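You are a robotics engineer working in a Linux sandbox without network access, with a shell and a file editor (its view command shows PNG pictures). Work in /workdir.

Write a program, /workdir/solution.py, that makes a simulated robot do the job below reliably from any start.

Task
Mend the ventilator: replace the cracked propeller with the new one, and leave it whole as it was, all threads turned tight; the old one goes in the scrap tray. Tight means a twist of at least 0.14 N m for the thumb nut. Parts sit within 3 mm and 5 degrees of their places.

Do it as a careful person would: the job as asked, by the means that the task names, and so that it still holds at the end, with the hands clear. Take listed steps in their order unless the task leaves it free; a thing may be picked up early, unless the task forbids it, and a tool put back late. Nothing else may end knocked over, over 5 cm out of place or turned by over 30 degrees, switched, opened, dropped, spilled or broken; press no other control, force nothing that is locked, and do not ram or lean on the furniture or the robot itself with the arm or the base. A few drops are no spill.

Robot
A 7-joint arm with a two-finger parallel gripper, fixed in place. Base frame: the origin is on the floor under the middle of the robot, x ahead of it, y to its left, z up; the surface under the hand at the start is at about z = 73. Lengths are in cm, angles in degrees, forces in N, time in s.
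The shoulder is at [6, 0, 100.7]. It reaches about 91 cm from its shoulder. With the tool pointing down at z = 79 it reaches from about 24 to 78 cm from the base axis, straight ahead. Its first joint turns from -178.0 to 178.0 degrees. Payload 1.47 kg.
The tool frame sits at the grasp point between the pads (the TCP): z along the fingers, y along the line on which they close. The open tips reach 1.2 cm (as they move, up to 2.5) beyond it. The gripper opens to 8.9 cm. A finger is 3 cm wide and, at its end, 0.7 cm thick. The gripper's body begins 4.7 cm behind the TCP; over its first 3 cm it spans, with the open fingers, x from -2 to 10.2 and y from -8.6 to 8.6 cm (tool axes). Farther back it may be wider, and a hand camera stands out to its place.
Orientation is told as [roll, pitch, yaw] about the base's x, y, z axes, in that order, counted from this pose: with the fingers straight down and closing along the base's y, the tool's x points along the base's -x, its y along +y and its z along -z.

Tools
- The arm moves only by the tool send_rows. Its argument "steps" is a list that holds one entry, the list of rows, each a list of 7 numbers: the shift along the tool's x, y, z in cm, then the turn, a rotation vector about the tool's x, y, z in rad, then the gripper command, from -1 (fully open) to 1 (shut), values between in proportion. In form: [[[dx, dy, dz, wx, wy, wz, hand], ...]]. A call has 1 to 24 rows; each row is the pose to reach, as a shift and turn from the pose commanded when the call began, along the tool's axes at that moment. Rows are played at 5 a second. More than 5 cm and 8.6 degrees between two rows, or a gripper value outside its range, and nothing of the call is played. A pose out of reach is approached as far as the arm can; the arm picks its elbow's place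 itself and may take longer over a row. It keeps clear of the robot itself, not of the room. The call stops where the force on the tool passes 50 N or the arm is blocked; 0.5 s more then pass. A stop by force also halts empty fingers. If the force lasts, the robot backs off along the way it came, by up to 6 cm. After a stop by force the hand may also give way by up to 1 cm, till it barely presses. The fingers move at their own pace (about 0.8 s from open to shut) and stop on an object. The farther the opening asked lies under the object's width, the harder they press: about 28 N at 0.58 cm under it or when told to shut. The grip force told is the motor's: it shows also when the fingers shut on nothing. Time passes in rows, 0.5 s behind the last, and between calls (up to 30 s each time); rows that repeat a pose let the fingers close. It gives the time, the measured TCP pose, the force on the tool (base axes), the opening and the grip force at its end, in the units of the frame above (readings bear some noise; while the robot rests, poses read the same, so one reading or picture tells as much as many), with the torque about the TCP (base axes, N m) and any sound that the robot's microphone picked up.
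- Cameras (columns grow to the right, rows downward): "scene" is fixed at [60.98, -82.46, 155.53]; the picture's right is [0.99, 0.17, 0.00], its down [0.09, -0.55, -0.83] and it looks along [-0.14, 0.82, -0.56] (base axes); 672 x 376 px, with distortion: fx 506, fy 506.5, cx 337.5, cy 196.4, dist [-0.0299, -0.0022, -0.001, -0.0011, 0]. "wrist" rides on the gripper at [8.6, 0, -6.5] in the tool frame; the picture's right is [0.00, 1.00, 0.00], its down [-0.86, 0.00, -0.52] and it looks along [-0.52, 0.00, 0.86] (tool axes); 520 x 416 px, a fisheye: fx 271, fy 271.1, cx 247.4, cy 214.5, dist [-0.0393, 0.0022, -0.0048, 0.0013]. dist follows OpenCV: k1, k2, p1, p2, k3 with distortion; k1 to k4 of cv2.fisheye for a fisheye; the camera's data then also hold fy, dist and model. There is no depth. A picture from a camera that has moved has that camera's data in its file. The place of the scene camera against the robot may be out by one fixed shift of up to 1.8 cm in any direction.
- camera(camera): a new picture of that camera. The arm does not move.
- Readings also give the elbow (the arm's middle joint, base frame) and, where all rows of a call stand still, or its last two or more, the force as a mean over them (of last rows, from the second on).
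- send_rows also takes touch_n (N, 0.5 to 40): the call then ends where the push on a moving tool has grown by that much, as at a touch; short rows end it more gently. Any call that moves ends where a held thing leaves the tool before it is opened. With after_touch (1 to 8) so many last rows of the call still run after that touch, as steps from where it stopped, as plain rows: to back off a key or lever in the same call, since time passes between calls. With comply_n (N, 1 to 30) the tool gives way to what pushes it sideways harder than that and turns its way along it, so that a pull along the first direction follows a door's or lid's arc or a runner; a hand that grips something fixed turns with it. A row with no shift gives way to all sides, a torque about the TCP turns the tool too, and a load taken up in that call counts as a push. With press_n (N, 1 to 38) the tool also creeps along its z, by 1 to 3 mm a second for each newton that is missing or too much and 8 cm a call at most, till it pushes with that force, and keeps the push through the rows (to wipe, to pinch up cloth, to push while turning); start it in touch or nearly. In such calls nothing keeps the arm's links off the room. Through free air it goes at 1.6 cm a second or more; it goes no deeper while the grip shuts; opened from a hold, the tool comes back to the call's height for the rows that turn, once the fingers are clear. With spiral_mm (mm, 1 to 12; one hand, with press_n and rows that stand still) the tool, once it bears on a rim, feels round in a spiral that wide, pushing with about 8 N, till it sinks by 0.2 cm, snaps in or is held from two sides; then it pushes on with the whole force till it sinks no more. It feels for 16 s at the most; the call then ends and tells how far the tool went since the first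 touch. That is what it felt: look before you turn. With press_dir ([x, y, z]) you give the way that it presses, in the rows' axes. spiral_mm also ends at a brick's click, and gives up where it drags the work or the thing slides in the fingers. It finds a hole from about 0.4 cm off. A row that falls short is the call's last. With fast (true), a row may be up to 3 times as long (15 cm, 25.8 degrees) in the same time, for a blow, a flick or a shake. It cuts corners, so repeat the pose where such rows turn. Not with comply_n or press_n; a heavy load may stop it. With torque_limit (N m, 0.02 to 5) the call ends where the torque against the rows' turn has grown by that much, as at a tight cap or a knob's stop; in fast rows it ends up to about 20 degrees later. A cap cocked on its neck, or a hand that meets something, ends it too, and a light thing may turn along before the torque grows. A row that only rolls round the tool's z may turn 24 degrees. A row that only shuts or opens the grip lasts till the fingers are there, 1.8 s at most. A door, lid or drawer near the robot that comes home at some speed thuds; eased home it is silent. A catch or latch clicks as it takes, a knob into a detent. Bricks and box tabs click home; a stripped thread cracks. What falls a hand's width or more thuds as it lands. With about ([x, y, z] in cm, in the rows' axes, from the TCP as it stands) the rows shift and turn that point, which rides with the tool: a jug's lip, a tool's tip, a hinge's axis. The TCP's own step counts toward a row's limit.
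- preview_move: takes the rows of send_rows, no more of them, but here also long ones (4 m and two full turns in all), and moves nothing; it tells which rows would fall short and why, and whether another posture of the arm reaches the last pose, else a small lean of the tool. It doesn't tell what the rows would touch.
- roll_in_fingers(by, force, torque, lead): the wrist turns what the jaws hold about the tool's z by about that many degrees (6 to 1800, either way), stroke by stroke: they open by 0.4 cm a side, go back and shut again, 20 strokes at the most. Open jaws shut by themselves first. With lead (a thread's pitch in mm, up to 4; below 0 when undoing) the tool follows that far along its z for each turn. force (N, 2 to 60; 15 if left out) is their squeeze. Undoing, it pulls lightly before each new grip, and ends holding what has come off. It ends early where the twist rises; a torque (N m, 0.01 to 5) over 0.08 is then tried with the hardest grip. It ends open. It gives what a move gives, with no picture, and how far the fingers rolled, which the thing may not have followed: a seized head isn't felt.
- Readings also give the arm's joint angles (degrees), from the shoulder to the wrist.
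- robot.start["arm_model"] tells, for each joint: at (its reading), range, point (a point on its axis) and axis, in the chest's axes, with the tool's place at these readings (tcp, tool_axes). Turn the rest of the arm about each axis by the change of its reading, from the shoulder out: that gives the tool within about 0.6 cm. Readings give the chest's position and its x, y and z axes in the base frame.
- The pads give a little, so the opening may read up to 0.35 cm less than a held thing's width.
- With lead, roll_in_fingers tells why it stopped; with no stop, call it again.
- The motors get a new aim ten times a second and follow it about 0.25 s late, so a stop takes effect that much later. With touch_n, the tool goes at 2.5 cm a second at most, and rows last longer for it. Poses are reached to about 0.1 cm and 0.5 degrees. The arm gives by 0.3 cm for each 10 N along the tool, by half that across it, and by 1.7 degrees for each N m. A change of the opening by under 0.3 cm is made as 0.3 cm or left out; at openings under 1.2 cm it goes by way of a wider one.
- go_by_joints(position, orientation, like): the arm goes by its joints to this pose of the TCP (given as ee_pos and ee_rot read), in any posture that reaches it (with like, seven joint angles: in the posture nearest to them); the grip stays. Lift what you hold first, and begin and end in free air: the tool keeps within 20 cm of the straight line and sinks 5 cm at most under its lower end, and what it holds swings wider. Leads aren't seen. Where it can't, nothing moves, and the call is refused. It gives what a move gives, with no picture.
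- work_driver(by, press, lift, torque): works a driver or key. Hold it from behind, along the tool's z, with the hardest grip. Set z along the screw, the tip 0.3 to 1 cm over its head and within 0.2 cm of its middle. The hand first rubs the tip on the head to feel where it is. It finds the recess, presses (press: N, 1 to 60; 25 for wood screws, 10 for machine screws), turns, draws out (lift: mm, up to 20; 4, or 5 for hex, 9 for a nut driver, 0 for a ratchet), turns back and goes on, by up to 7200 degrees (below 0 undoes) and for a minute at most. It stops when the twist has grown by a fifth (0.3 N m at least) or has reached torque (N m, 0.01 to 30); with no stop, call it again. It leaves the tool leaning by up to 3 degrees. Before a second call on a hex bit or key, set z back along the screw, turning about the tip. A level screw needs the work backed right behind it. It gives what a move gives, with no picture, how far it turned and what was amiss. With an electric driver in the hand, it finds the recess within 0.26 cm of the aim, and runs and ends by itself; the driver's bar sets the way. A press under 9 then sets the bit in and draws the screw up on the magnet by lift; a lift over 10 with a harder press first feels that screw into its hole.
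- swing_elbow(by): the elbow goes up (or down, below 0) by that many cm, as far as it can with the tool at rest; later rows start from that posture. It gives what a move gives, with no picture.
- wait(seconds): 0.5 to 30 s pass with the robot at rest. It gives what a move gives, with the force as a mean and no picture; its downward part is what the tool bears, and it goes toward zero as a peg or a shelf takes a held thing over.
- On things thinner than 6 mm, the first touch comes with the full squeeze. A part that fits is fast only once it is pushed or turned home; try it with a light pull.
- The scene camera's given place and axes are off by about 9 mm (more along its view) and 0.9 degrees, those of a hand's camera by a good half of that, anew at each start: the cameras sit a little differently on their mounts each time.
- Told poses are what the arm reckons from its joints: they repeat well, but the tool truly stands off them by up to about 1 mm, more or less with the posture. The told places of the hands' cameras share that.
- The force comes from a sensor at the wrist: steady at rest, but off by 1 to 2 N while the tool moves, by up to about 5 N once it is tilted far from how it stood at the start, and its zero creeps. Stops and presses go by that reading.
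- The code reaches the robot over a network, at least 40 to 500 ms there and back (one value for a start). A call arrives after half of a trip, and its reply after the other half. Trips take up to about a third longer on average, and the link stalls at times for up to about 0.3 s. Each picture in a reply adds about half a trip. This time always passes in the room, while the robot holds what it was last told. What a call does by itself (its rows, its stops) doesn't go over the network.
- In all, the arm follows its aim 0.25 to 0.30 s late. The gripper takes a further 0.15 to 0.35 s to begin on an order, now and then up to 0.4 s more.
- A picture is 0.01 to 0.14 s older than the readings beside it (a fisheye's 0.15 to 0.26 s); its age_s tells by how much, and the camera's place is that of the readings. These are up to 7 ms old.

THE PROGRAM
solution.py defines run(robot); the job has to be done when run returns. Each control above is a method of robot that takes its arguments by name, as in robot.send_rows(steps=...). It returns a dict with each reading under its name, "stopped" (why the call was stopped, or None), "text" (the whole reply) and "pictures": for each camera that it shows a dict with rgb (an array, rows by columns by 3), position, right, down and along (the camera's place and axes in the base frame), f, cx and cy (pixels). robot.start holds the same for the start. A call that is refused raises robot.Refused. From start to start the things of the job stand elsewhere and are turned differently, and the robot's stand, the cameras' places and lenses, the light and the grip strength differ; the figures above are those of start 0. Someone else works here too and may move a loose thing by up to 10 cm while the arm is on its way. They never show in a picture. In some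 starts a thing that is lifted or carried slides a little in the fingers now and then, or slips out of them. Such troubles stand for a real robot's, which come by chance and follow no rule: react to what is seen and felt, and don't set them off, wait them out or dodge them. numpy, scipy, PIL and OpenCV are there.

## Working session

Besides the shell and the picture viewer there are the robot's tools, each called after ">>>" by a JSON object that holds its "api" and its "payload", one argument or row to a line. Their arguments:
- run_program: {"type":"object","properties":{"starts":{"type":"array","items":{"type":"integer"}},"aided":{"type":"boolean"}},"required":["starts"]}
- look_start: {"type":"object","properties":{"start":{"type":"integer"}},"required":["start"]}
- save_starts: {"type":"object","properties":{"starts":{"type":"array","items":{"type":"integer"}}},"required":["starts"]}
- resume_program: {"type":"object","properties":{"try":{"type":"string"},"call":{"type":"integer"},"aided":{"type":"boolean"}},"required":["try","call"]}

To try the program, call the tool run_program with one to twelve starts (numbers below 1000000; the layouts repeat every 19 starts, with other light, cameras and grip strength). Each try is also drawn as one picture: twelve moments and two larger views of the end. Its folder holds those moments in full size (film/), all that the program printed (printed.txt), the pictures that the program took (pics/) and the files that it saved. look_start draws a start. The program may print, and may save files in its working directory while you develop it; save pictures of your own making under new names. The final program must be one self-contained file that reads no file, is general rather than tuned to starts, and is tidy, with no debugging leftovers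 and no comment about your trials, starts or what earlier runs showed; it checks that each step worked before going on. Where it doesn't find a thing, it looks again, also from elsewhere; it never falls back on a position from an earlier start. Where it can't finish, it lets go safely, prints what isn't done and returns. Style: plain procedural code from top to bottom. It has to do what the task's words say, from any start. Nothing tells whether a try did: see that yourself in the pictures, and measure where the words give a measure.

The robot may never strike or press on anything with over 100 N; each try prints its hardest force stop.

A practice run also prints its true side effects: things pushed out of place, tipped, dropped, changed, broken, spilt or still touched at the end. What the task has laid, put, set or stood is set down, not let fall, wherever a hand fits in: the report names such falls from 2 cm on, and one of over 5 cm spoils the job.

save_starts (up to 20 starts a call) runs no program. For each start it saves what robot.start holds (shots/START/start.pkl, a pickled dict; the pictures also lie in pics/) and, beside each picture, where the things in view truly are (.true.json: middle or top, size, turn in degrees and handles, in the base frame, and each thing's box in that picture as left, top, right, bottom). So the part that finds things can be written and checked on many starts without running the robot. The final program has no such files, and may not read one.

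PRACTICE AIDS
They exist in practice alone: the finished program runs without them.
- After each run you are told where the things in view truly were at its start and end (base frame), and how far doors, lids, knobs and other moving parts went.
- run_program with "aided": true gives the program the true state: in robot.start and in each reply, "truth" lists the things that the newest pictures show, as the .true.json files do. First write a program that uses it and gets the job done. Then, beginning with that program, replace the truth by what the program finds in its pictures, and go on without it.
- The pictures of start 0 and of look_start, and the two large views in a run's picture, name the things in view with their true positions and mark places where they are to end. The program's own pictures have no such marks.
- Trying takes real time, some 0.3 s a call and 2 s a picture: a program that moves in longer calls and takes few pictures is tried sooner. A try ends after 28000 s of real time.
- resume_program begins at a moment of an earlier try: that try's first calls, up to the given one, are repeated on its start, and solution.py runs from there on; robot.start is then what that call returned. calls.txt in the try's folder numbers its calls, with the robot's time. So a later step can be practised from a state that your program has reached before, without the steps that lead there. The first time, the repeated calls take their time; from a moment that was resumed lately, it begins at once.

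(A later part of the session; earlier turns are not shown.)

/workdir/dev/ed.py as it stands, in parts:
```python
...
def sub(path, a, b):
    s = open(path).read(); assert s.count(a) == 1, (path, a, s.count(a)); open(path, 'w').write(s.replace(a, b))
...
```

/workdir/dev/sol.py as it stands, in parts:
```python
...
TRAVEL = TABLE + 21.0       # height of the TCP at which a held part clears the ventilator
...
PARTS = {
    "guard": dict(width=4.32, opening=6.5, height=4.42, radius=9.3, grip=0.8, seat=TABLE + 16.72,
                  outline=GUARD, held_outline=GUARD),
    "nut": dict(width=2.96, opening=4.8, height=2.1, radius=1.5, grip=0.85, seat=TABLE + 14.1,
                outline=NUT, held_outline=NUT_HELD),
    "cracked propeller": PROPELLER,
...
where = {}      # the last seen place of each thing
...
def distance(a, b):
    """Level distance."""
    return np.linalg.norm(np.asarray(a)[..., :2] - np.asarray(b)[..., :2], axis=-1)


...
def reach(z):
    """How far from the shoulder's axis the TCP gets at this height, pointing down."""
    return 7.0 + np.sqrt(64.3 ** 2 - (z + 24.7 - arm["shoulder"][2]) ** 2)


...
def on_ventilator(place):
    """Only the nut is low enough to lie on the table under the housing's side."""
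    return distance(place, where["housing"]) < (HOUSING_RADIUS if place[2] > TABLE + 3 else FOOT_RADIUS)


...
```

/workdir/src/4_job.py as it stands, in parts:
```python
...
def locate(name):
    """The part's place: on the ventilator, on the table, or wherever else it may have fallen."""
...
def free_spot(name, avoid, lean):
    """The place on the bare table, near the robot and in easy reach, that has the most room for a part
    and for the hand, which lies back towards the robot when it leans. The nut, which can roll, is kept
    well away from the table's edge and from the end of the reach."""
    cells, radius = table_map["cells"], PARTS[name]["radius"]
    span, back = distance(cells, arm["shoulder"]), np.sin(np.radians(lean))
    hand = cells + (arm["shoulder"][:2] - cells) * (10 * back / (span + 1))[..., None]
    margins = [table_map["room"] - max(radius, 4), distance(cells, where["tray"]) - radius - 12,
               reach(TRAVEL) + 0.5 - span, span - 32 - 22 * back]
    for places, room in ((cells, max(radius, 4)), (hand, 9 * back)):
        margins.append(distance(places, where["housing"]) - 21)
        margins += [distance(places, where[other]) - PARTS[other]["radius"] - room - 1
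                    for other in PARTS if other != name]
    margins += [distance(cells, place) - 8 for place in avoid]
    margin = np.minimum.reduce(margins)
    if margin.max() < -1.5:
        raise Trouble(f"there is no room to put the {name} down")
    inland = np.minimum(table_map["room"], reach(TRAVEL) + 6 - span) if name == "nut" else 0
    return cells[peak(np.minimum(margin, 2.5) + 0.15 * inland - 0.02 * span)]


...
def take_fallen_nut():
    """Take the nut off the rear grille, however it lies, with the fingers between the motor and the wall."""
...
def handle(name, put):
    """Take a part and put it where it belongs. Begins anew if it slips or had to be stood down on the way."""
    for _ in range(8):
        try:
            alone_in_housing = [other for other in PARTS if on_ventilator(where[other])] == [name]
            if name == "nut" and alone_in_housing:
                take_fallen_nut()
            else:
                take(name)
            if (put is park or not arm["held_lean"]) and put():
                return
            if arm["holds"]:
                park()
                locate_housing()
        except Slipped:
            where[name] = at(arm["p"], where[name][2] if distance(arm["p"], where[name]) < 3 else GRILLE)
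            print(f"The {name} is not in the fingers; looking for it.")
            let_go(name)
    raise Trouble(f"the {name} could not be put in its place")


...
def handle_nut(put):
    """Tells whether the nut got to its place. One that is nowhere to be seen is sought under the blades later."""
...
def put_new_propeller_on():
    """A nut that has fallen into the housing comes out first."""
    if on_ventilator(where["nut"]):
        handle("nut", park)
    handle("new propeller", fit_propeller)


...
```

```bash
cd /workdir; cat src/2_vision.py; cat dev/ed.py dev/build.sh dev/mk.sh dev/drv6.py dev/drv5.py dev/z7.py
```

```text
# ---------------------------------------------------------------- pictures

def camera_of(picture, mount):
    """A picture's lens and pose, corrected by a shift and a turn of the camera on its mount."""
    axes = np.array([picture["right"], picture["down"], picture["along"]], float)
    view = {key: picture[key] for key in ("f", "fy", "cx", "cy", "dist", "model")}
    view["position"] = np.asarray(picture["position"]) + mount[:3] @ axes
    view["axes"] = Rotation.from_rotvec(mount[3:]).as_matrix() @ axes
    return view


def white_of(picture):
    """The colour of the picture's pale surfaces."""
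    colours = picture["rgb"][::3, ::3].reshape(-1, 3).astype(np.float32)
    light = colours.sum(1)
    return np.median(colours[light >= np.percentile(light, 60)], 0) + 1


def view_of(picture, mount, white):
    """The camera with its image, in which pale surfaces are about 1, and the image's slopes."""
    view = camera_of(picture, mount)
    image = picture["rgb"].astype(np.float32) / (white * white_of(picture).mean() / white.mean())
    soft = cv2.GaussianBlur(np.sqrt(image + 0.01), (0, 0), 0.8)
    view.update(picture=picture, image=image,
                slopes=(cv2.Sobel(soft, -1, 1, 0) / 8, cv2.Sobel(soft, -1, 0, 1) / 8))
    return view


def project(view, points):
    x, y, z = np.moveaxis((np.asarray(points, float) - view["position"]) @ view["axes"].T, -1, 0)
    k = view["dist"]
    if view["model"] == "fisheye":
        r = np.hypot(x, y) + 1e-12
        t = np.minimum(np.arctan2(r, z), 1.4)
        scale = t * np.polyval([k[3], k[2], k[1], k[0], 1], t * t) / r
    else:
        z = np.maximum(z, 1e-3)
        scale = np.polyval([k[4], k[1], k[0], 1], np.minimum((x * x + y * y) / (z * z), 2)) / z
    return np.stack([x * scale * view["f"] + view["cx"], y * scale * view["fy"] + view["cy"]], -1)


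def sample(image, pixels):
    pixels = pixels.astype(np.float32)
    return cv2.remap(image, pixels[..., 0], pixels[..., 1], cv2.INTER_LINEAR)


def grid(centre, half, cell):
    steps = np.arange(-round(half / cell), round(half / cell) + 1) * cell
    return np.stack(np.meshgrid(centre[0] + steps, centre[1] + steps), -1)


def from_above(view, cells, z, image=None):
    """The image redrawn on a level grid at height z."""
    points = np.dstack([cells, np.full(cells.shape[:2], z)])
    return sample(view["image"] if image is None else image, project(view, points))


def band(outer, cell, inner=-1.0):
    """An averaging kernel: a disc, or a ring."""
    radius = np.linalg.norm(grid([0, 0], outer + cell, cell), axis=2)
    kernel = ((radius <= outer) & (radius > inner)).astype(np.float32)
    return kernel / kernel.sum()


def filtered(image, kernel):
    return cv2.filter2D(image.astype(np.float32), -1, kernel, borderType=cv2.BORDER_CONSTANT)


def peak(score):
    return np.unravel_index(score.argmax(), score.shape)


def is_blue(image):
    return image[..., 2] - image[..., 0] > 0.12 * (image[..., 2] + image[..., 0]) + 0.02


def is_red(image):
    return (image[..., 0] - image[..., 1] > 0.25 * (image[..., 0] + image[..., 1]) + 0.03) & (image[..., 0] > 0.1)


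def is_tan(image):
    return (image[..., 1] - image[..., 2] > 0.07 * (image[..., 1] + image[..., 2]) + 0.015) & ~is_red(image)


def mean_round(view, image, cells, z, radius):
    """For each cell, an image's mean on a level circle round it."""
    return np.mean([from_above(view, cells + radius * unit(angle), z, image) for angle in range(0, 360, 20)], 0)


def ring_scores(view, outline, guess, half, cell):
    """For a grid of places, how well edges follow the outline's circles there (up to 1)."""
    cells = grid(guess, half, cell)
    size, total = len(cells), 0.0
    for radius, depth, _, _ in outline:
        pad = int(radius / cell) + 2
        top = from_above(view, grid(guess, (size // 2 + pad) * cell, cell), guess[2] - depth)
        top = cv2.GaussianBlur(np.log(top + 0.05), (0, 0), 0.8)
        gx, gy = cv2.Sobel(top, -1, 1, 0) / 8, cv2.Sobel(top, -1, 0, 1) / 8
        strength = (gx * gx + gy * gy).sum(2) + 0.03 ** 2
        straight, diagonal = (gx * gx - gy * gy).sum(2) / strength, 2 * (gx * gy).sum(2) / strength
        for angle in range(0, 360, 5):
            column, row = pad + np.round(radius * unit(angle) / cell).astype(int)
            window = np.s_[row:row + size, column:column + size]
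            total = total + straight[window] * unit(2 * angle)[0] + diagonal[window] * unit(2 * angle)[1]
    return cells, total / (72 * len(outline)) * (distance(cells, guess) <= half)


def edge_support(view, outline, tops, axes):
    """For each pose of an outline, how strongly the image's edges run along it."""
    sight = view["position"] - tops
    near = sight - axes * (sight * axes).sum(1, keepdims=True)
    near /= np.linalg.norm(near, axis=1, keepdims=True)
    side, total = np.cross(axes, near), 0.0
    for radius, depth, first, last in outline:
        cos, sin = unit(np.linspace(first, last, 60))[..., None]
        pixels = project(view, (tops - depth * axes)[:, None] + radius * (cos * near[:, None] + sin * side[:, None]))
        way = np.gradient(pixels, axis=1)
        way /= np.linalg.norm(way, axis=2, keepdims=True) + 1e-9
        gx, gy = (sample(slope, pixels) for slope in view["slopes"])
        across = np.linalg.norm(gx * way[..., 1:] - gy * way[..., :1], axis=2)
        along = np.linalg.norm(gx * way[..., :1] + gy * way[..., 1:], axis=2)
        total = total + (np.sqrt(across + 0.002) - np.sqrt(along + 0.002)).mean(1)
    return total / len(outline)


def climb(score, start):
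    """The nearest maximum of a score."""
    simplex = start + np.vstack([np.zeros(len(start)), 0.08 * np.eye(len(start))])
    options = dict(initial_simplex=simplex, xatol=0.005, fatol=1e-4)
    return minimize(lambda q: -score(q), start, method="Nelder-Mead", options=options).x


def find_round(view, outline, guess, half, least, cell=0.15, allowed=None):
    """The place of an upright round thing whose top is at the guess's height, or None."""
    cells, score = ring_scores(view, outline, guess, half, cell)
    if allowed is not None:
        score *= allowed(cells)
    if score.max() < least:
        return None
    fit = climb(lambda q: edge_support(view, outline, at(q, guess[2])[None], UP[None])[0], cells[peak(score)])
    return at(fit, guess[2])


def fit_size(view, outline, place):
    """A large round thing's place with its apparent size left free, and how far it seems beyond that place."""
    ray = (place - view["position"]) / np.linalg.norm(place - view["position"])

    def support(q):
        return edge_support(view, outline, (at(q, place[2]) + 2 * q[2] * ray)[None], UP[None])[0]

    best = max((climb(support, np.append(place[:2], beyond)) for beyond in (-0.2, 0, 0.2)), key=support)
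    return at(best, place[2]), 2 * best[2] * ray


def blade_wave(mask, cell):
    """For each cell, the four-fold pattern of a mask round it; its phase is the blades' heading."""
    ring = band(6.8, cell, 3.8)
    x, y = np.moveaxis(grid([0, 0], 6.8 + cell, cell), -1, 0)
    wave = ring * np.exp(4j * np.arctan2(y, x))
    return filtered(mask, wave.real) + 1j * filtered(mask, wave.imag)


def find_blue_blades(view, guess, half, least=0.9):
    """The rough place of the new propeller and its blades' heading, or None."""
    cell = 0.25
    cells = grid(guess, half + 10, cell)
    blue = is_blue(from_above(view, cells, guess[2] - 1.5))
    wave = blade_wave(blue, cell)
    filled = np.minimum(1.5 * filtered(blue, band(7.0, cell, 2.6)), 4 * np.abs(wave))
    score = (filled + np.abs(wave) - 3 * filtered(blue, band(10, cell, 8.5))) * (distance(cells, guess) <= half)
    if score.max() < least:
        return None
    return at(cells[peak(score)], guess[2]), np.degrees(np.angle(wave[peak(score)])) / 4


def tan_blades_heading(view, hub):
    cell = 0.25
    top = from_above(view, grid(hub, 8, cell), hub[2] - 1.5)
    wave = blade_wave((top[..., 0] - top[..., 2]) / (top[..., 0] + top[..., 2] + 0.02), cell)
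    return np.degrees(np.angle(wave[len(wave) // 2, len(wave) // 2])) / 4


def spokes_heading(view, top):
    """How the guard is turned about the vertical, up to whole steps from spoke to spoke."""
    angles = np.arange(0, 360, 0.5)
    points = [[at(top[:2] + radius * unit(angle), top[2] - depth) for angle in angles] for radius, depth in DOME]
    light = np.log(sample(view["image"], project(view, points)).mean(2) + 0.05)
    wires = np.abs(light - cv2.blur(light, (24, 1)))
    return np.degrees(np.angle((wires * np.exp(1j * SPOKES * np.radians(angles))).sum())) / SPOKES


def find_bore(view, guess):
    """The middle of the dark hole in a propeller's hub, or None."""
    cell = 0.05
    cells = grid(guess, 3.2, cell)
    light = from_above(view, cells, guess[2])[..., 1:].mean(2)
    around = cv2.erode(cv2.GaussianBlur(light, (0, 0), 2), (band(0.95, cell, 0.7) > 0).astype(np.uint8))
    score = (around - filtered(light, band(0.28, cell))) / (around + 0.05) * (distance(cells, guess) < 2)
    if score.max() < 0.3:
        return None
    middle = cells[peak(score)]
    for _ in range(3):
        cells = grid(middle, 0.7, 0.025)
        light = from_above(view, cells, guess[2])[..., 1:].mean(2)
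        radius = distance(cells, middle)
        plane, rim = np.dstack([cells - middle, np.ones_like(radius)]), (radius > 0.55) & (radius < 0.7)
        shade = 1 - light / (plane @ np.linalg.lstsq(plane[rim], light[rim], rcond=None)[0])
        weight = np.clip((shade / np.percentile(shade[radius < 0.3], 20) - 0.3) / 0.4, 0, 1) * (radius < 0.62)
        if not weight.sum() > 0:
            return None
        middle = (cells * weight[..., None]).sum((0, 1)) / weight.sum()
    return at(middle, guess[2])


def find_tray(view, guess, half, slack=1.0):
    """The middle of the red square tray, or None."""
    cells = grid(guess, half + 14, 0.2)
    red = is_red(from_above(view, cells, TABLE + 2.5)).astype(np.uint8)
    count, labels = cv2.connectedComponents(cv2.morphologyEx(red, cv2.MORPH_OPEN, np.ones((3, 3), np.uint8)))
    if count < 2:
        return None
    largest = 1 + np.bincount(labels.ravel())[1:].argmax()
    middle, sides, _ = cv2.minAreaRect(cells[labels == largest].astype(np.float32))
    return at(middle, TRAY_FLOOR) if np.abs(np.array(sides) - TRAY_SIDE).max() < slack else None


def dark_spot(view, guess, half):
    """The darkest nut-sized spot where the table was bare before, or round the ventilator's foot."""
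    cell = 0.2
    cells = grid(guess, half + 3, cell)
    light = from_above(view, cells, guess[2] - 0.8).mean(2)
    around = cv2.erode(light, (band(2.7, cell, 2.3) > 0).astype(np.uint8))
    score = (around - filtered(light, band(1.2, cell))) / (around + 0.05)
    gap = distance(cells, where["housing"])
    score *= ((room_at(cells) > 0) | (gap < 13)) & (gap > FOOT_RADIUS) & (distance(cells, guess) <= half)
    return at(cells[peak(score)], guess[2])


def match_nut(view, spot, tilt, way):
    """How well the nut, tipped by so much towards that way, fits the picture near a spot, and where."""
    cell, level = 0.05, spot[2] - 0.8
    turn = Rotation.from_euler("ZY", [way, tilt], degrees=True)
    middle = spot - (0.65 if tilt == 90 else 1.05) * UP

    def silhouette(circles):
        points = [at(radius * unit(angle), height) for radius, height in circles for angle in range(0, 360, 15)]
        rays = middle + turn.apply(points) - view["position"]
        flat = view["position"] + rays * (level - view["position"][2]) / rays[:, 2:]
        return cv2.convexHull(np.round((flat - middle)[:, :2] / cell + 56).astype(np.int32))

    def edges(image):
        return cv2.GaussianBlur(image, (0, 0), 1.5) - cv2.GaussianBlur(image, (0, 0), 8)

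    drawing = cv2.fillConvexPoly(np.zeros((113, 113), np.float32), silhouette(NUT_BODY), -1)
    if turn.apply(UP) @ (view["position"] - middle) < 0:
        cv2.fillConvexPoly(drawing, silhouette(NUT_HOLE), -2)
    light = np.log(from_above(view, grid(spot, 4, cell), level).mean(2) + 0.05)
    score = cv2.matchTemplate(edges(light), edges(drawing), cv2.TM_CCOEFF_NORMED)
    return score.max(), at(grid(spot, 1.2, cell)[peak(score)], spot[2])


def find_nut(view, guess, half):
    """The black nut. Off the shaft it may have tumbled and rolled, or have landed on the parked guard.
    How it lies is told from high up, and a new place takes a better match than the known one."""
    def dark(cells):
        inside, outside = (mean_round(view, view["image"].mean(2), cells, guess[2] - 0.5, r) for r in (0.9, 2.1))
        return inside < 0.65 * outside

    if guess[2] > RIM:
        return find_round(view, NUT, guess, half + 1, 0.6, 0.1, dark)
    high, on_guard = view["position"][2] > TRAVEL, guess[2] - PARTS["nut"]["height"] > TABLE + 1
    any_pose = [(0, 0), (180, 0)] + [(90, way) for way in range(0, 360, 10)]
    poses = any_pose if high else [(tumbled["nut"], heading["nut"])]
    matches = [(*match_nut(view, spot, *pose), pose) for spot in (guess, dark_spot(view, guess, 1.6 * half))
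               for pose in poses]
    score, place, pose = max(matches, key=lambda match: match[0])
    gap = distance(place, where["guard"])
    least = 0.66 if np.linalg.norm(place - where["nut"]) > 1 else 0.5 if high else 0.38
    if score < least or not (3.2 < gap < 8.5 if on_guard else gap > 10):
        return None
    tumbled["nut"], heading["nut"] = pose
    return place


def fallen_nut_side(view, axis):
    """The direction from the axis in which the black nut lies on the rear grille of the bare housing, or None."""
    cell = 0.1
    cells = grid(axis, 10, cell)
    light = from_above(view, cells, GRILLE + 1.3).mean(2) + 0.05
    score = 1 - filtered(light, band(1.3, cell)) / filtered(light, band(2.6, cell, 2.0))
    score *= np.abs(distance(cells, axis) - 4.9) < 1.4
    x, y = cells[peak(score)] - axis[:2]
    return np.degrees(np.arctan2(y, x)) if score.max() > 0.42 else None


def find_cracked_propeller(view, guess, half):
    """A hub amid tan blades."""
    def allowed(cells):
        return mean_round(view, is_tan(view["image"]).astype(np.float32), cells, guess[2] - 1.5, 5.0) > 0.35

    return find_round(view, HUB if guess[2] < TABLE + 5 else HUB[:1], guess, half, 0.45, 0.08, allowed)


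def find_new_propeller(view, guess, half):
    """A hub amid blue blades."""
    blades = find_blue_blades(view, guess, half, least=0.7)
    if blades is None:
        return None
    heading["new propeller"] = blades[1]
    return find_round(view, HUB if guess[2] < TABLE + 5 else HUB[:1], blades[0], 2.0, 0.4, 0.07)


def find_housing(view, guess, half):
    place = find_round(view, HOUSING, guess, half, 0.42)
    return None if place is None else fit_size(view, HOUSING, place)[0]


def find_guard(view, guess, half):
    return find_round(view, GUARD, guess, half, 0.42)


FINDERS = {"guard": find_guard, "nut": find_nut, "cracked propeller": find_cracked_propeller,
           "new propeller": find_new_propeller}


def solve_mount(sights, bore):
    """The camera's mounting error that explains sights of one point, and the worst miss in pixels."""
    def misses(q):
        point = at(q[6:], bore[2])
        seen = [(project(camera_of(picture, q[:6]), point) - pixel) / 0.25 for picture, pixel in sights]
        return np.concatenate(seen + [q[:3] / 0.4, q[3:6] / 0.006])

    fit = least_squares(misses, np.append(np.zeros(6), bore[:2]), x_scale=[1, 1, 1, 0.02, 0.02, 0.02, 1, 1])
    return fit.x[:6], np.abs(fit.fun[:-6]).max() * 0.25


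def held_pose(view, name):
    """How the part sits in the fingers: its top in the tool's axes, and its tilt about the closing line."""
    part = PARTS[name]
    view = dict(view, position=(view["position"] - arm["p"]) @ arm["R"], axes=view["axes"] @ arm["R"])

    def score(poses):
        tilt = np.radians(10 * poses[:, 3])
        axes = -np.column_stack([np.sin(tilt), 0 * tilt, np.cos(tilt)])
        unusual = ((poses - [0, 0, part["grip"], 0]) ** 2).sum(1)
        return edge_support(view, part["held_outline"], poses[:, :3], axes) - 0.01 * unusual

    tilts = [0.0] if name == "nut" else np.linspace(-0.9, 0.9, 13)
    choices = np.meshgrid(np.linspace(-1, 1, 26), [-0.06, 0.06], part["grip"] + np.linspace(-0.8, 0.8, 21), tilts)
    poses = np.stack(choices, -1).reshape(-1, 4)
    free = 3 if name == "nut" else 4
    best = climb(lambda q: score(np.append(q, 0)[None, :4])[0], poses[score(poses).argmax(), :free])
    return best[:3], 10 * np.append(best, 0)[3]


def map_table(views):
    """Chart the plain, pale surface round and under the new propeller, with each cell's distance from its border."""
    cell = 0.4
    cells = grid(polar(bearing(where["housing"]), 40, TABLE), 64, cell)
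    round_propeller = np.abs(distance(cells, where["new propeller"]) - 11) < 2
    votes = np.zeros(cells.shape[:2])
    for view in views:
        soft = cv2.GaussianBlur(view["image"], (0, 0), 1.2)
        light = np.log(soft.mean(2) + 0.02)
        edge = np.hypot(cv2.Sobel(light, -1, 1, 0), cv2.Sobel(light, -1, 0, 1)) / 8
        plain = (edge < 0.025) & (np.ptp(soft, axis=2) < 0.2 * soft.max(2)) & (soft.mean(2) > 0.3)
        plain = from_above(view, cells, TABLE, cv2.erode(plain.astype(np.float32), np.ones((3, 3)))) > 0.5
        plain = cv2.morphologyEx(plain.astype(np.uint8), cv2.MORPH_OPEN, (band(1.5, cell) > 0).astype(np.uint8))
        labels = cv2.connectedComponents(plain, connectivity=4)[1]
        touching = labels[round_propeller & (plain > 0)]
        if touching.size:
            votes += labels == np.bincount(touching).argmax()
    bare = np.pad((votes >= 2) | (distance(cells, where["new propeller"]) < 9), 1).astype(np.uint8)
    table_map.update(cells=cells, cell=cell, room=cv2.distanceTransform(bare, cv2.DIST_L2, 5)[1:-1, 1:-1] * cell)


def room_at(cells):
    return sample(table_map["room"], (cells - table_map["cells"][0, 0]) / table_map["cell"])


H, Vn, M, J = ('/workdir/src/' + f for f in ('1_head.py', '2_vision.py', '3_motion.py', '4_job.py'))
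def sub(path, a, b):
    s = open(path).read(); assert s.count(a) == 1, (path, a, s.count(a)); open(path, 'w').write(s.replace(a, b))
def between(path, a, b, text):
    s = open(path).read(); i = s.index(a); j = s.index(b, i) if b else len(s); open(path, 'w').write(s[:i] + text + s[j:])
cd /workdir; cat src/1_head.py src/2_vision.py src/3_motion.py src/4_job.py > dev/sol.py
cp dev/sol.py solution.py; [ "$1" = hook ] && cat dev/hook.py >> solution.py; python3 -m pyflakes dev/sol.py 2>/dev/null; python3 -c "import ast;ast.parse(open('/workdir/solution.py').read())"; wc -l solution.py
cd /workdir; sh dev/build.sh hook; cat dev/$1 >> solution.py
_plan = {"left": None}
_send = send
def send(rows, **options):
    if _plan["left"] is not None and arm["holds"] == "nut":
        pts = [np.zeros(3)] + [np.array(r[:3], float) for r in rows]
        d = np.cumsum([np.linalg.norm(b - a) for a, b in zip(pts, pts[1:])])
        if d[-1] > _plan["left"] and not options:
            k = int(np.searchsorted(d, _plan["left"]))
            steps = [[*map(float, row), arm["hand"] if i < k - 2 else 0.0] for i, row in enumerate(rows[:k + 2])]
            _plan["left"] = None
            r = arm["robot"].send_rows(steps=[steps])
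            _plan["at"] = r["ee_pos"]
            try: note(r); arm["hand"] = 0.0; note(arm["robot"].send_rows(steps=[[[0, 0, 0, 0, 0, 0, 0.0]]]))
            finally:
                arm["robot"].wait(seconds=2.0); arm["robot"].camera(camera="wrist"); t = _nut()
                if t is None: arm["robot"].camera(camera="scene"); t = _nut()
                print("drop at", np.round(_plan["at"]), "->", t, end=" ")
        _plan["left"] -= d[-1]
    return _send(rows, **options)
def _nut():
    t = [t for t in arm["robot"].truth or [] if "thumb" in t["name"]]
    if not t: return None
    c = np.array(t[0]["centre"])
    return f"{c} tilt {t[0]['tilt']} rH {distance(c, where['housing']):.1f} rG {distance(c, where['guard']):.1f} rP {distance(c, where['new propeller']):.1f} rT {distance(c, where['tray']):.1f} span {distance(c, arm['shoulder']):.0f} room {room_at(c[None, None, :2])[0, 0]:.1f}"
def _test(robot):
    for state in (arm, eye, where, heading, tumbled, table_map): state.clear()
    arm.update(robot=robot, hand=-1.0, holds=None, shoulder=np.add(robot.start["chest position"], robot.start["arm_model"]["point"][1]))
    eye["mount"] = np.zeros(6); note(robot.start)
    prepare(); remove_guard(); remove_nut()
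    rng = np.random.default_rng(int(abs(robot.start["ee_pos"][0]) * 1000 + robot.start["pictures"]["wrist"]["f"] * 100))
    def there_and_back():
        travel(where["housing"], bearing(where["housing"]) - 30)
        return park()
    try:
        for i in range(10):
            if robot.n > 640: break
            _plan["left"] = rng.uniform(2, 75)
            handle("nut", there_and_back)
            print("OK n", robot.n)
    except Trouble as e:
        print("FAIL", e, "n", robot.n, _nut())
    _plan["left"] = None
    withdraw()
def _test(robot):
    _restore(robot, "/workdir/runs/060_start104/state_put_nut_on.pkl")
    name = "nut"
    arm.update(hand=1 - 2 * (PARTS[name]["width"] - 0.85) / 8.9, holds=None)
    where[name] = at(arm["p"], TABLE)
    let_go(name)
    try:
        put_nut_on(); print("nut on")
        name = "guard"
        take(name)
        part = PARTS["guard"]
        seat, yaw = part["seat"] - part["height"], guard_yaw()
        pose = line_up(yaw); lower_on(pose, seat - 0.8); ease_off()
        print("loose holds_fast", holds_fast())
        lift_off(pose); pose = line_up(yaw); lower_on(pose, seat - 0.8)
        for force in (8, 16, 24, 30, 34, 38, 38):
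            if "snap" in stay(8, press_n=force, comply_n=3).get("heard", ""): break
        ease_off()
        print("snapped holds_fast", holds_fast())
        pull_guard_off(); print("pulled off"); rise(); print(fit_guard())
    except Trouble as e: print("Trouble", e)
    withdraw()
from y2 import *
import sol
src=open('/workdir/dev/sol.py').read()
i=src.index('def free_spot'); j=src.index('# ------',i)
f=src[i:j].replace('return cells[peak(np.minimum(margin, 2.5) + 0.15 * inland - 0.02 * span)]','k=peak(np.minimum(margin, 2.5) + 0.15 * inland - 0.02 * span); return cells[k], margin[k]')
exec(f.replace('def free_spot','def fs0'),sol.__dict__)
exec(f.replace('def free_spot','def fs1').replace('    margin = np','    margins.append(distance(cells, where["tray"]) - distance(cells, where["housing"]) - 4)\n    margin = np'),sol.__dict__)
seen=set()
for d in sorted(glob.glob('/workdir/runs/06[02]_*')+glob.glob('/workdir/runs/040_*')):
    k=int(d.split('start')[1])
    if k%19 in seen or not os.path.exists(d+'/state_put_nut_on.pkl'): continue
    seen.add(k%19); out=[]
    for step,name,lean in (('remove_guard','guard',0),('remove_nut','nut',0),('put_nut_on','nut',0),('put_nut_on','nut',65)):
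        st=pickle.load(open(d+f'/state_{step}.pkl','rb')); table_map.update(st['table_map']); where.update(st['where']); arm.update(st['arm'])
        r=[]
        for fs in (sol.fs0,sol.fs1):
            try: s,m=fs(name,[],lean); r.append(f"{s[0]:.0f},{s[1]:.0f} m{m:.1f} h{distance(s,where['housing']):.0f}")
            except Trouble: r.append('none')
        out.append(r[0] if r[0]==r[1] else r[0]+' => '+r[1])
    print(k,' | '.join(out))
```

```bash
cd /workdir/dev; cat > e75.py <<'EOF'
from ed import *
sub(J, '''    for _ in range(8):
        try:
            alone_in_housing = [other for other in PARTS if on_ventilator(where[other])] == [name]
            if name == "nut" and alone_in_housing:
                take_fallen_nut()
            else:
''', '''    for attempt in range(8):
        try:
            alone_in_housing = [other for other in PARTS if on_ventilator(where[other])] == [name]
            if name == "nut" and alone_in_housing:
                take_fallen_nut()
            elif name == "nut" and attempt and put is park and not on_ventilator(locate(name)):
                return
            else:
''')
sub(J, '''    """Take a part and put it where it belongs. Begins anew if it slips or had to be stood down on the way."""
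''', '''    """Take a part and put it where it belongs. Begins anew if it slips or had to be stood down on the way.
    A nut that falls on the table on its way there is left where it lies."""
''')
sub(J, '''    if on_ventilator(where["nut"]):
        handle("nut", park)
''', '''    for _ in range(3):
        if on_ventilator(where["nut"]):
            handle_nut(park)
''')
sub(J, '''               reach(TRAVEL) + 0.5 - span, span - 32 - 22 * back]
''', '''               distance(cells, where["tray"]) - distance(cells, where["housing"]) - 4,
               reach(TRAVEL) + 0.5 - span, span - 32 - 22 * back]
''')
sub(J, '''    """The place on the bare table, near the robot and in easy reach, that has the most room for a part
    and for the hand, which lies back towards the robot when it leans. The nut, which can roll, is kept
    well away from the table's edge and from the end of the reach."""
''', '''    """The place on the bare table, on the ventilator's side of the tray and in easy reach, that has the most
    room for a part and for the hand, which lies back towards the robot when it leans. The nut, which can
    roll, is kept well away from the table's edge and from the end of the reach."""
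''')
EOF
python3 e75.py; cat hook.py; cd ..; sed -i 's/prepare(); remove_guard(); remove_nut()$/prepare(); remove_guard(); remove_nut(); scrap_cracked_propeller(); put_new_propeller_on()/' dev/drv6.py; grep -n "prepare()" dev/drv6.py; cat runs/062_start78/calls.txt | sed -n 85,100p; ls runs/062_start78
```

```text
# ---- development hook ----
import pickle as _pickle, inspect as _inspect
_real_run = run
class _Spy:
    def __init__(self, robot):
        self._r = robot; self.start = robot.start; self.Refused = robot.Refused; self.log = []; self.n = 0
        self.f = open("trace.txt", "w"); self.last = robot.start; self.truth = robot.start.get("truth")
    def __getattr__(self, name):
        def call(**kw):
            self.n += 1
            if self.n > 900: raise SystemExit('call budget')
            where = "/".join(f.function for f in _inspect.stack(0)[1:8][::-1] if f.function not in ("run", "<module>", "call", "send") and "solution" in f.filename)
            try: r = getattr(self._r, name)(**kw)
            except self._r.Refused as e:
                self.f.write(f"{self.n} {where} {name} REFUSED {e}\n"); self.f.flush(); raise
            if "ee_pos" in r:
                self.last = r
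                a = {k: v for k, v in kw.items() if k != "steps"}
                if "steps" in kw: a["n"] = len(kw["steps"][0]); a["d"] = np.round(kw["steps"][0][-1][:3], 2).tolist()
                extra = [l for l in r["text"].split("\n") if not l.startswith(("time", "ee_", "contact_f", "ft_t", "finger_g", "grip_f", "joint", "elbow", "chest", "mean f"))]
                self.f.write(f"{self.n} t{r['time']} {where} {name if name != 'send_rows' else ''} {a} -> {r['ee_pos']} {r['ee_rot']} F{r.get('mean force', r['contact_force'])} T{r['ft_torque']} g{r['finger_gap']} e{r['elbow'][2]:.0f} j7={r['joint angles'][6]} J{[round(x) for x in r['joint angles'][:3]]}b{bearing(r['ee_pos']):.0f} {' | '.join(extra)[:200]}\n")
            elif name == "camera":
                self.truth = r.get("truth")
                self.log.append(dict(n=self.n, tag=where, pos=self.last["ee_pos"], rot=self.last["ee_rot"], gap=self.last["finger_gap"], truth=self.truth, joints=self.last["joint angles"]))
                t = "; ".join(f"{t['name'].split()[0]} {t.get('centre')} {t['yaw']} {t.get('tilt')}" for t in (self.truth or []) if t["name"] != "scrap")
                self.f.write(f"{self.n} {where} CAM {t}\n")
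                _pickle.dump(self.log, open("log.pkl", "wb"))
            self.f.flush()
            return r
        return call
def _dumping(f):
    def step():
        state = dict(n=arm["robot"].n, arm={k: v for k, v in arm.items() if k not in ("robot", "reply")}, eye=eye, where=where, heading=heading, table_map=table_map)
        _pickle.dump(state, open(f"state_{f.__name__}.pkl", "wb"))
        arm["robot"].f.write(f"# {f.__name__} after call {arm['robot'].n}\n")
        return f()
    return step
for _n in ("remove_guard", "remove_nut", "scrap_cracked_propeller", "put_new_propeller_on", "put_nut_on", "put_guard_on"):
    globals()[_n] = _dumping(globals()[_n])
def _restore(robot, path):
    state = _pickle.load(open(path, "rb"))
    for k in ("arm", "eye", "where", "heading", "table_map"):
        globals()[k].clear(); globals()[k].update(state[k])
    arm["robot"] = robot; robot.last = robot.start; note(robot.start)
def run(robot):
    spy = _Spy(robot)
    try: globals().get("_test", _real_run)(spy)
    finally: spy.f.close()
29:    prepare(); remove_guard(); remove_nut(); scrap_cracked_propeller(); put_new_propeller_on()
85 176.4 s roll_in_fingers
86 177.4 s send_rows
87 241.3 s roll_in_fingers
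88 242.3 s send_rows
89 307.1 s roll_in_fingers
90 308.1 s send_rows
91 328.0 s roll_in_fingers
92 328.8 s send_rows
93 329.9 s send_rows
94 331.1 s send_rows
95 333.8 s send_rows
96 335.7 s send_rows
97 336.7 s send_rows
98 338.2 s send_rows
99 340.0 s send_rows
100 340.9 s send_rows
calls.txt
film
film.png
log.pkl
pics
printed.txt
solution.py
state_put_new_propeller_on.pkl
state_remove_guard.pkl
state_remove_nut.pkl
state_scrap_cracked_propeller.pkl
trace.txt
```

```bash
cd /workdir; sh dev/mk.sh drv6.py
```

```text
1288 solution.py
```

>>> {"api": "run_program", "payload": {
  "starts": [139,141,143,145,148,149,150,151,152,153,154,155],
  "aided": true
}}

```text
start 139: the program ran to its end; ended at 612 s after 279 calls; force stops 0; side effects: df nut on the floor; picture: runs/065_start139/film.png
truly, at the start (base frame, cm): ventilator middle [52.8, 39.4, 79.6], turned -41.0 degrees; new propeller middle [67.0, 20.1, 74.6], turned -141.0 degrees; thumb nut middle [52.8, 39.4, 86.1], turned -41.0 degrees; wire guard middle [52.8, 39.4, 87.5], turned -41.0 degrees; cracked propeller middle [52.8, 39.4, 83.4], turned -41.0 degrees; scrap top [30.5, 59.9, 73.4], turned -55.0 degrees
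truly, at the end (base frame, cm): ventilator middle [52.8, 39.3, 79.6], turned -41.0 degrees; new propeller middle [52.9, 39.4, 83.4], turned -137.0 degrees; wire guard middle [72.3, 0.4, 75.2], turned -51.0 degrees
The cracked propeller is not in the fingers; looking for it.
drop at [62. 16. 94.] -> [52.4 16.8 74. ] tilt 180 rH 22.5 rG 25.9 rP 22.5 rT 48.4 span 49 room 9.3 The nut is not in the fingers; looking for it.
The nut is not in the fingers; looking for it.
The nut is not in the fingers; looking for it.
FAIL the nut is not to be found n 278 [ 24.9 -10.5   1. ] tilt 0 rH 57.1 rG 48.7 rP 57.1 rT 70.6 span 22 room 0.0

start 141: the program ran to its end; ended at 934 s after 477 calls; force stops 0; side effects: none; picture: runs/065_start141/film.png
truly, at the start (base frame, cm): ventilator middle [55.9, 41.4, 79.6], turned -43.0 degrees; new propeller middle [69.3, 18.6, 74.6], turned -164.0 degrees; thumb nut middle [55.9, 41.4, 86.1], turned -43.0 degrees; wire guard middle [55.9, 41.4, 87.5], turned -43.0 degrees; cracked propeller middle [55.9, 41.4, 83.4], turned -43.0 degrees; scrap top [32.1, 53.1, 73.4], turned -58.0 degrees
truly, at the end (base frame, cm): ventilator middle [55.9, 41.4, 79.6], turned -43.0 degrees; new propeller middle [55.9, 41.4, 83.4], turned 135.0 degrees; wire guard middle [73.2, -1.2, 75.2], turned -53.0 degrees; cracked propeller middle [32.0, 53.3, 75.0], turned 38.0 degrees; scrap top [32.1, 53.1, 73.4], turned -58.0 degrees
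drop at [62. 18. 89.] -> [61.6 18.1 74. ] tilt 0 rH 24.0 rG 22.5 rP 24.0 rT 45.9 span 58 room 16.1 The nut is not in the fingers; looking for it.
OK n 223
drop at [62. 18. 89.] -> [63.8 20.4 74. ] tilt 0 rH 22.5 rG 23.5 rP 22.5 rT 45.7 span 61 room 14.2 The nut is not in the fingers; looking for it.
The nut is not in the fingers; looking for it.
The nut is not in the fingers; looking for it.
The nut is not in the fingers; looking for it.
OK n 424
drop at [60. 26. 94.] -> [54.5 37.  80.4] tilt 88 rH 4.7 rG 42.5 rP 4.7 rT 27.7 span 61 room 0.0 The nut is not in the fingers; looking for it.
FAIL the nut is not to be found n 476 [54.5 37.  80.4] tilt 88 rH 4.7 rG 42.5 rP 4.7 rT 27.7 span 61 room 0.0

start 143: the program ran to its end; ended at 641 s after 296 calls; force stops 0; side effects: none; picture: runs/065_start143/film.png
truly, at the start (base frame, cm): ventilator middle [45.2, 29.0, 79.6], turned -48.0 degrees; new propeller middle [64.5, 12.4, 74.6], turned 80.0 degrees; thumb nut middle [45.2, 29.0, 86.1], turned -48.0 degrees; wire guard middle [45.2, 29.0, 87.5], turned -48.0 degrees; cracked propeller middle [45.2, 29.0, 83.4], turned -48.0 degrees; scrap top [23.3, 44.7, 73.4], turned -27.0 degrees; scrap tray middle [23.3, 44.7, 74.2], turned -27.0 degrees
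truly, at the end (base frame, cm): ventilator middle [45.2, 29.0, 79.6], turned -48.0 degrees; new propeller middle [45.2, 29.0, 83.4], turned 35.0 degrees; thumb nut middle [42.5, 26.0, 80.4], turned -4.0 degrees; wire guard middle [72.2, -6.5, 75.2], turned -58.0 degrees; cracked propeller middle [23.2, 44.8, 75.0], turned 43.0 degrees; scrap top [23.3, 44.7, 73.4], turned -27.0 degrees
drop at [61. 12. 94.] -> [56.7 16.2 74. ] tilt 0 rH 17.1 rG 27.5 rP 17.1 rT 43.9 span 53 room 7.4 The nut is not in the fingers; looking for it.
OK n 242
drop at [51. 22. 94.] -> [42.5 26.  80.4] tilt 81 rH 4.0 rG 44.1 rP 3.9 rT 26.8 span 45 room 0.0 The nut is not in the fingers; looking for it.
FAIL the nut is not to be found n 295 [42.5 26.  80.4] tilt 81 rH 4.0 rG 44.1 rP 4.0 rT 26.8 span 45 room 0.0

start 145: the program ran to its end; ended at 675 s after 322 calls; force stops 0; side effects: none; picture: runs/065_start145/film.png
truly, at the start (base frame, cm): ventilator middle [44.2, 35.0, 79.6], turned -40.0 degrees; new propeller middle [60.1, 13.1, 74.6], turned 92.0 degrees; thumb nut middle [44.2, 35.0, 86.1], turned -40.0 degrees; wire guard middle [44.2, 35.0, 87.5], turned -40.0 degrees; cracked propeller middle [44.2, 35.0, 83.4], turned -40.0 degrees; scrap top [25.5, 52.1, 73.4], turned -47.0 degrees
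truly, at the end (base frame, cm): ventilator middle [44.2, 35.0, 79.6], turned -40.0 degrees; new propeller middle [44.2, 35.0, 83.4], turned 44.0 degrees; thumb nut middle [42.3, 26.2, 74.5], turned 108.0 degrees; wire guard middle [66.2, -6.8, 75.2], turned -55.0 degrees; cracked propeller middle [25.6, 52.2, 75.0], turned 43.0 degrees; scrap top [25.5, 52.1, 73.4], turned -47.0 degrees
drop at [45. 17. 94.] -> [65.6  8.5 74.5] tilt 90 rH 34.0 rG 15.4 rP 34.0 rT 59.2 span 60 room 12.9 The nut is not in the fingers; looking for it.
OK n 268
drop at [47. 30. 94.] -> [42.3 26.2 74.5] tilt 90 rH 8.9 rG 40.9 rP 8.9 rT 30.8 span 45 room 0.6 The nut is not in the fingers; looking for it.
FAIL the nut is not to be found n 321 [42.3 26.2 74.5] tilt 90 rH 9.0 rG 40.9 rP 9.0 rT 30.8 span 45 room 0.6

start 148: the program ran to its end; ended at 913 s after 463 calls; force stops 0; side effects: none; picture: runs/065_start148/film.png
truly, at the start (base frame, cm): ventilator middle [43.9, 36.0, 79.6], turned -46.0 degrees; new propeller middle [55.3, 11.1, 74.6], turned -117.0 degrees; thumb nut middle [43.9, 36.0, 86.1], turned -46.0 degrees; wire guard middle [43.9, 36.0, 87.5], turned -46.0 degrees; cracked propeller middle [43.9, 36.0, 83.4], turned -46.0 degrees; scrap top [22.0, 46.7, 73.4], turned -48.0 degrees; ventilator leaflet middle [64.9, 53.6, 86.3], turned -60.0 degrees; scrap tray middle [22.0, 46.7, 74.2], turned -48.0 degrees
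truly, at the end (base frame, cm): ventilator middle [43.9, 36.0, 79.6], turned -46.0 degrees; new propeller middle [43.9, 36.0, 83.4], turned 122.0 degrees; wire guard middle [72.1, -14.0, 75.2], turned -78.0 degrees; cracked propeller middle [21.8, 46.7, 75.0], turned 44.0 degrees; scrap top [22.0, 46.7, 73.4], turned -48.0 degrees
The new propeller is not in the fingers; looking for it.
The new propeller is not in the fingers; looking for it.
drop at [59. 11. 94.] -> [44.7  3.1 74. ] tilt 0 rH 32.8 rG 32.3 rP 32.8 rT 49.2 span 39 room 4.3 The nut is not in the fingers; looking for it.
OK n 281
drop at [57. 13. 94.] -> [54.5 22.8 74. ] tilt 180 rH 16.8 rG 40.8 rP 16.9 rT 40.5 span 54 room 6.9 The nut is not in the fingers; looking for it.
OK n 409
drop at [47. 31. 94.] -> [39.8 33.1 80.5] tilt 98 rH 5.0 rG 57.1 rP 5.0 rT 22.5 span 47 room 0.0 The nut is not in the fingers; looking for it.
FAIL the nut is not to be found n 462 [39.8 33.1 80.5] tilt 98 rH 5.0 rG 57.1 rP 5.0 rT 22.5 span 47 room 0.0

start 149: the program ran to its end; ended at 712 s after 288 calls; force stops 0; side effects: none; picture: runs/065_start149/film.png
truly, at the start (base frame, cm): ventilator middle [38.5, 39.5, 79.6], turned -57.0 degrees; new propeller middle [52.3, 19.0, 74.6], turned 126.0 degrees; thumb nut middle [38.5, 39.5, 86.1], turned -57.0 degrees; wire guard middle [38.5, 39.5, 87.5], turned -57.0 degrees; cracked propeller middle [38.5, 39.5, 83.4], turned -57.0 degrees; scrap top [22.9, 61.0, 73.4], turned -46.0 degrees; scrap tray middle [22.9, 61.0, 74.2], turned -46.0 degrees
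truly, at the end (base frame, cm): ventilator middle [38.5, 39.5, 79.6], turned -57.0 degrees; new propeller middle [38.5, 39.6, 83.4], turned 119.0 degrees; thumb nut middle [34.5, 38.7, 80.4], turned 146.0 degrees; wire guard middle [59.7, -0.2, 75.2], turned -77.0 degrees; cracked propeller middle [22.8, 61.2, 75.0], turned -53.0 degrees; scrap top [22.9, 61.0, 73.4], turned -46.0 degrees
The cracked propeller is not in the fingers; looking for it.
drop at [57. 17. 94.] -> [50.6  9.9 74. ] tilt 0 rH 32.1 rG 13.7 rP 32.0 rT 58.2 span 46 room 13.0 The nut is not in the fingers; looking for it.
OK n 237
drop at [38. 40. 94.] -> [34.5 38.7 80.4] tilt 81 rH 4.2 rG 46.4 rP 4.2 rT 25.2 span 48 room 0.0 The nut is not in the fingers; looking for it.
FAIL the nut is not to be found n 287 [34.5 38.7 80.4] tilt 81 rH 4.2 rG 46.4 rP 4.2 rT 25.2 span 48 room 0.0

start 150: the program ran to its end; ended at 861 s after 377 calls; force stops 0; side effects: none; picture: runs/065_start150/film.png
truly, at the start (base frame, cm): ventilator middle [52.3, 51.3, 79.6], turned -31.0 degrees; new propeller middle [74.7, 34.3, 74.6], turned 88.0 degrees; thumb nut middle [52.3, 51.3, 86.1], turned -31.0 degrees; wire guard middle [52.3, 51.3, 87.5], turned -31.0 degrees; cracked propeller middle [52.3, 51.3, 83.4], turned -31.0 degrees; scrap top [23.4, 57.9, 73.4], turned -52.0 degrees
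truly, at the end (base frame, cm): ventilator middle [52.3, 51.3, 79.6], turned -31.0 degrees; new propeller middle [52.4, 51.3, 83.4], turned 53.0 degrees; thumb nut middle [80.9, 36.4, 74.5], turned 177.0 degrees; wire guard middle [53.0, 27.5, 75.2], turned -21.0 degrees; cracked propeller middle [23.3, 58.1, 75.0], turned 49.0 degrees; scrap top [23.4, 57.9, 73.4], turned -52.0 degrees
drop at [59. 32. 94.] -> [80.9 36.4 74.5] tilt 90 rH 32.2 rG 29.3 rP 32.2 rT 61.5 span 83 room 2.6 The nut is not in the fingers; looking for it.
FAIL the fingers do not get round the nut n 374 [80.9 36.4 74.5] tilt 90 rH 32.2 rG 29.3 rP 32.2 rT 61.5 span 83 room 2.6

start 151: the program ran to its end; ended at 1184 s after 572 calls; force stops 0; side effects: df nut is still touched; picture: runs/065_start151/film.png
truly, at the start (base frame, cm): ventilator middle [54.2, 47.9, 79.6], turned -33.0 degrees; new propeller middle [69.1, 24.6, 74.6], turned 38.0 degrees; thumb nut middle [54.2, 47.9, 86.1], turned -33.0 degrees; wire guard middle [54.2, 47.9, 87.5], turned -33.0 degrees; cracked propeller middle [54.2, 47.9, 83.4], turned -33.0 degrees; scrap top [28.3, 58.9, 73.4], turned -64.0 degrees; scrap tray middle [28.3, 58.9, 74.2], turned -64.0 degrees
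truly, at the end (base frame, cm): ventilator middle [54.2, 47.9, 79.6], turned -33.0 degrees; new propeller middle [54.2, 47.9, 83.4], turned 52.0 degrees; thumb nut middle [61.3, 28.8, 91.8], turned 31.0 degrees; wire guard middle [73.4, 5.3, 75.2], turned -43.0 degrees; cracked propeller middle [28.3, 59.1, 75.0], turned 43.0 degrees; scrap top [28.3, 58.9, 73.4], turned -64.0 degrees; seal ring middle [91.2, 12.0, 73.5], turned -135.0 degrees; strainer cap middle [99.0, 14.9, 74.0], turned -135.0 degrees
drop at [54. 45. 94.] -> [44.1 40.4 74.5] tilt 90 rH 12.6 rG 46.0 rP 12.6 rT 24.4 span 56 room 3.9 The nut is not in the fingers; looking for it.
The nut is not in the fingers; looking for it.
OK n 349
drop at [60. 25. 85.] -> [59.  24.9 74. ] tilt 0 rH 23.4 rG 24.6 rP 23.4 rT 45.8 span 59 room 14.7 The nut is not in the fingers; looking for it.
OK n 398
drop at [60. 25. 87.] -> None The nut is not in the fingers; looking for it.
OK n 507
drop at [54. 48. 94.] -> [61.7 34.3 74.5] tilt 90 rH 15.4 rG 31.5 rP 15.4 rT 41.5 span 65 room 6.7 The nut is not in the fingers; looking for it.
FAIL the arm does not get where it has to n 563 [61.7 34.3 74.5] tilt 90 rH 15.5 rG 31.5 rP 15.5 rT 41.5 span 65 room 6.7
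The hand could not be taken clear: the arm does not get where it has to

start 152: the program ran to its end; ended at 742 s after 345 calls; force stops 0; side effects: none; picture: runs/065_start152/film.png
truly, at the start (base frame, cm): ventilator middle [51.2, 29.4, 79.6], turned -76.0 degrees; new propeller middle [70.1, 5.3, 74.6], turned 91.0 degrees; thumb nut middle [51.2, 29.4, 86.1], turned -76.0 degrees; wire guard middle [51.2, 29.4, 87.5], turned -76.0 degrees; cracked propeller middle [51.2, 29.4, 83.4], turned -76.0 degrees; scrap top [28.0, 53.3, 73.4], turned -55.0 degrees; scrap tray middle [28.0, 53.3, 74.2], turned -55.0 degrees
truly, at the end (base frame, cm): ventilator middle [51.2, 29.4, 79.6], turned -76.0 degrees; new propeller middle [51.2, 29.4, 83.4], turned 95.0 degrees; thumb nut middle [91.4, 3.8, 74.5], turned 100.0 degrees; wire guard middle [50.7, 6.7, 75.2], turned -71.0 degrees; cracked propeller middle [27.6, 53.2, 75.0], turned -46.0 degrees; scrap top [28.0, 53.3, 73.4], turned -55.0 degrees
drop at [59. 11. 94.] -> [77.4  0.1 74.5] tilt 90 rH 39.2 rG 27.4 rP 39.2 rT 72.7 span 71 room 3.9 The nut is not in the fingers; looking for it.
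OK n 293
drop at [52. 27. 94.] -> [91.4  3.8 74.5] tilt 88 rH 47.5 rG 40.7 rP 47.5 rT 80.5 span 85 room 0.9 The nut is not in the fingers; looking for it.
FAIL the nut is not to be found n 344 [91.4  3.8 74.5] tilt 88 rH 47.6 rG 40.7 rP 47.6 rT 80.5 span 85 room 0.9

start 153: the program ran to its end; ended at 809 s after 343 calls; force stops 0; side effects: none; picture: runs/065_start153/film.png
truly, at the start (base frame, cm): ventilator middle [50.2, 24.9, 79.6], turned -47.0 degrees; new propeller middle [76.8, 13.0, 74.6], turned -132.0 degrees; thumb nut middle [50.2, 24.9, 86.1], turned -47.0 degrees; wire guard middle [50.2, 24.9, 87.5], turned -47.0 degrees; cracked propeller middle [50.2, 24.9, 83.4], turned -47.0 degrees; scrap top [25.2, 43.2, 73.4], turned -42.0 degrees; scrap tray middle [25.2, 43.2, 74.2], turned -42.0 degrees
truly, at the end (base frame, cm): ventilator middle [50.2, 24.9, 79.6], turned -47.0 degrees; new propeller middle [50.2, 24.9, 83.4], turned -142.0 degrees; thumb nut middle [87.7, 4.8, 74.0], turned 113.0 degrees; wire guard middle [56.9, 2.4, 75.2], turned -42.0 degrees; cracked propeller middle [25.2, 43.4, 75.0], turned 39.0 degrees; scrap top [25.2, 43.2, 73.4], turned -42.0 degrees
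drop at [64. -2. 94.] -> [87.7  4.8 74. ] tilt 0 rH 42.6 rG 30.9 rP 42.6 rT 73.6 span 82 room 6.8 The nut is not in the fingers; looking for it.
FAIL the fingers do not get round the nut n 340 [87.7  4.8 74. ] tilt 0 rH 42.6 rG 30.9 rP 42.6 rT 73.6 span 82 room 6.8

start 154: the program ran to its end; ended at 671 s after 330 calls; force stops 0; side effects: none; picture: runs/065_start154/film.png
truly, at the start (base frame, cm): ventilator middle [43.2, 28.9, 79.6], turned -49.0 degrees; new propeller middle [68.7, 15.2, 74.6], turned -94.0 degrees; thumb nut middle [43.2, 28.9, 86.1], turned -49.0 degrees; wire guard middle [43.2, 28.9, 87.5], turned -49.0 degrees; cracked propeller middle [43.2, 28.9, 83.4], turned -49.0 degrees; scrap top [20.0, 43.8, 73.4], turned -52.0 degrees
truly, at the end (base frame, cm): ventilator middle [43.2, 28.9, 79.6], turned -49.0 degrees; new propeller middle [43.1, 28.9, 83.4], turned -145.0 degrees; thumb nut middle [61.6, 13.1, 74.0], turned -173.0 degrees; wire guard middle [64.5, -5.0, 75.2], turned -63.0 degrees; cracked propeller middle [19.7, 43.9, 75.0], turned 48.0 degrees; scrap top [20.0, 43.8, 73.4], turned -52.0 degrees
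drop at [43. 29. 94.] -> [57.9 12.5 74.5] tilt 90 rH 22.0 rG 18.7 rP 22.0 rT 49.2 span 53 room 12.6 The nut is not in the fingers; looking for it.
OK n 266
drop at [47. 25. 94.] -> [56.1 24.3 74. ] tilt 0 rH 13.7 rG 30.5 rP 13.7 rT 41.1 span 56 room 5.0 The nut is not in the fingers; looking for it.
FAIL the arm does not get where it has to n 318 [56.1 24.3 74. ] tilt 0 rH 13.8 rG 30.5 rP 13.8 rT 41.1 span 56 room 5.0

start 155: the program ran to its end; ended at 1199 s after 636 calls; force stops 0; side effects: none; picture: runs/065_start155/film.png
truly, at the start (base frame, cm): ventilator middle [53.8, 32.5, 79.6], turned -40.0 degrees; new propeller middle [66.9, 12.0, 74.6], turned 20.0 degrees; thumb nut middle [53.8, 32.5, 86.1], turned -40.0 degrees; wire guard middle [53.8, 32.5, 87.5], turned -40.0 degrees; cracked propeller middle [53.8, 32.5, 83.4], turned -40.0 degrees; scrap top [32.5, 49.3, 73.4], turned -12.0 degrees; scrap tray middle [32.5, 49.3, 74.2], turned -12.0 degrees
truly, at the end (base frame, cm): 
drop at [52.  9. 89.] -> [55.5 11.2 74. ] tilt 0 rH 21.5 rG 23.6 rP 21.3 rT 44.6 span 51 room 13.4 The nut is not in the fingers; looking for it.
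OK n 222
drop at [61.  7. 94.] -> [53.5 12.1 74. ] tilt 0 rH 20.5 rG 25.5 rP 20.4 rT 42.8 span 49 room 12.4 The nut is not in the fingers; looking for it.
OK n 273
drop at [61.  7. 94.] -> [52.6 -7.4 74.5] tilt 90 rH 40.0 rG 15.6 rP 39.9 rT 60.2 span 47 room 2.4 The nut is not in the fingers; looking for it.
OK n 355
drop at [61.  7. 94.] -> [57.9  4.9 74.5] tilt 90 rH 27.9 rG 17.1 rP 27.9 rT 51.2 span 52 room 14.7 The nut is not in the fingers; looking for it.
OK n 434
drop at [61.  7. 94.] -> [60.1 11.6 74. ] tilt 0 rH 21.9 rG 21.9 rP 21.9 rT 46.8 span 55 room 13.9 The nut is not in the fingers; looking for it.
OK n 487
drop at [56. 24. 94.] -> None The nut is not in the fingers; looking for it.
The nut is not in the fingers; looking for it.
The nut is not in the fingers; looking for it.
The nut is not in the fingers; looking for it.
The nut is not in the fingers; looking for it.
The nut is not in the fingers; looking for it.
The nut is not in the fingers; looking for it.
The nut is not in the fingers; looking for it.
FAIL the nut could not be put in its place n 634 None
```

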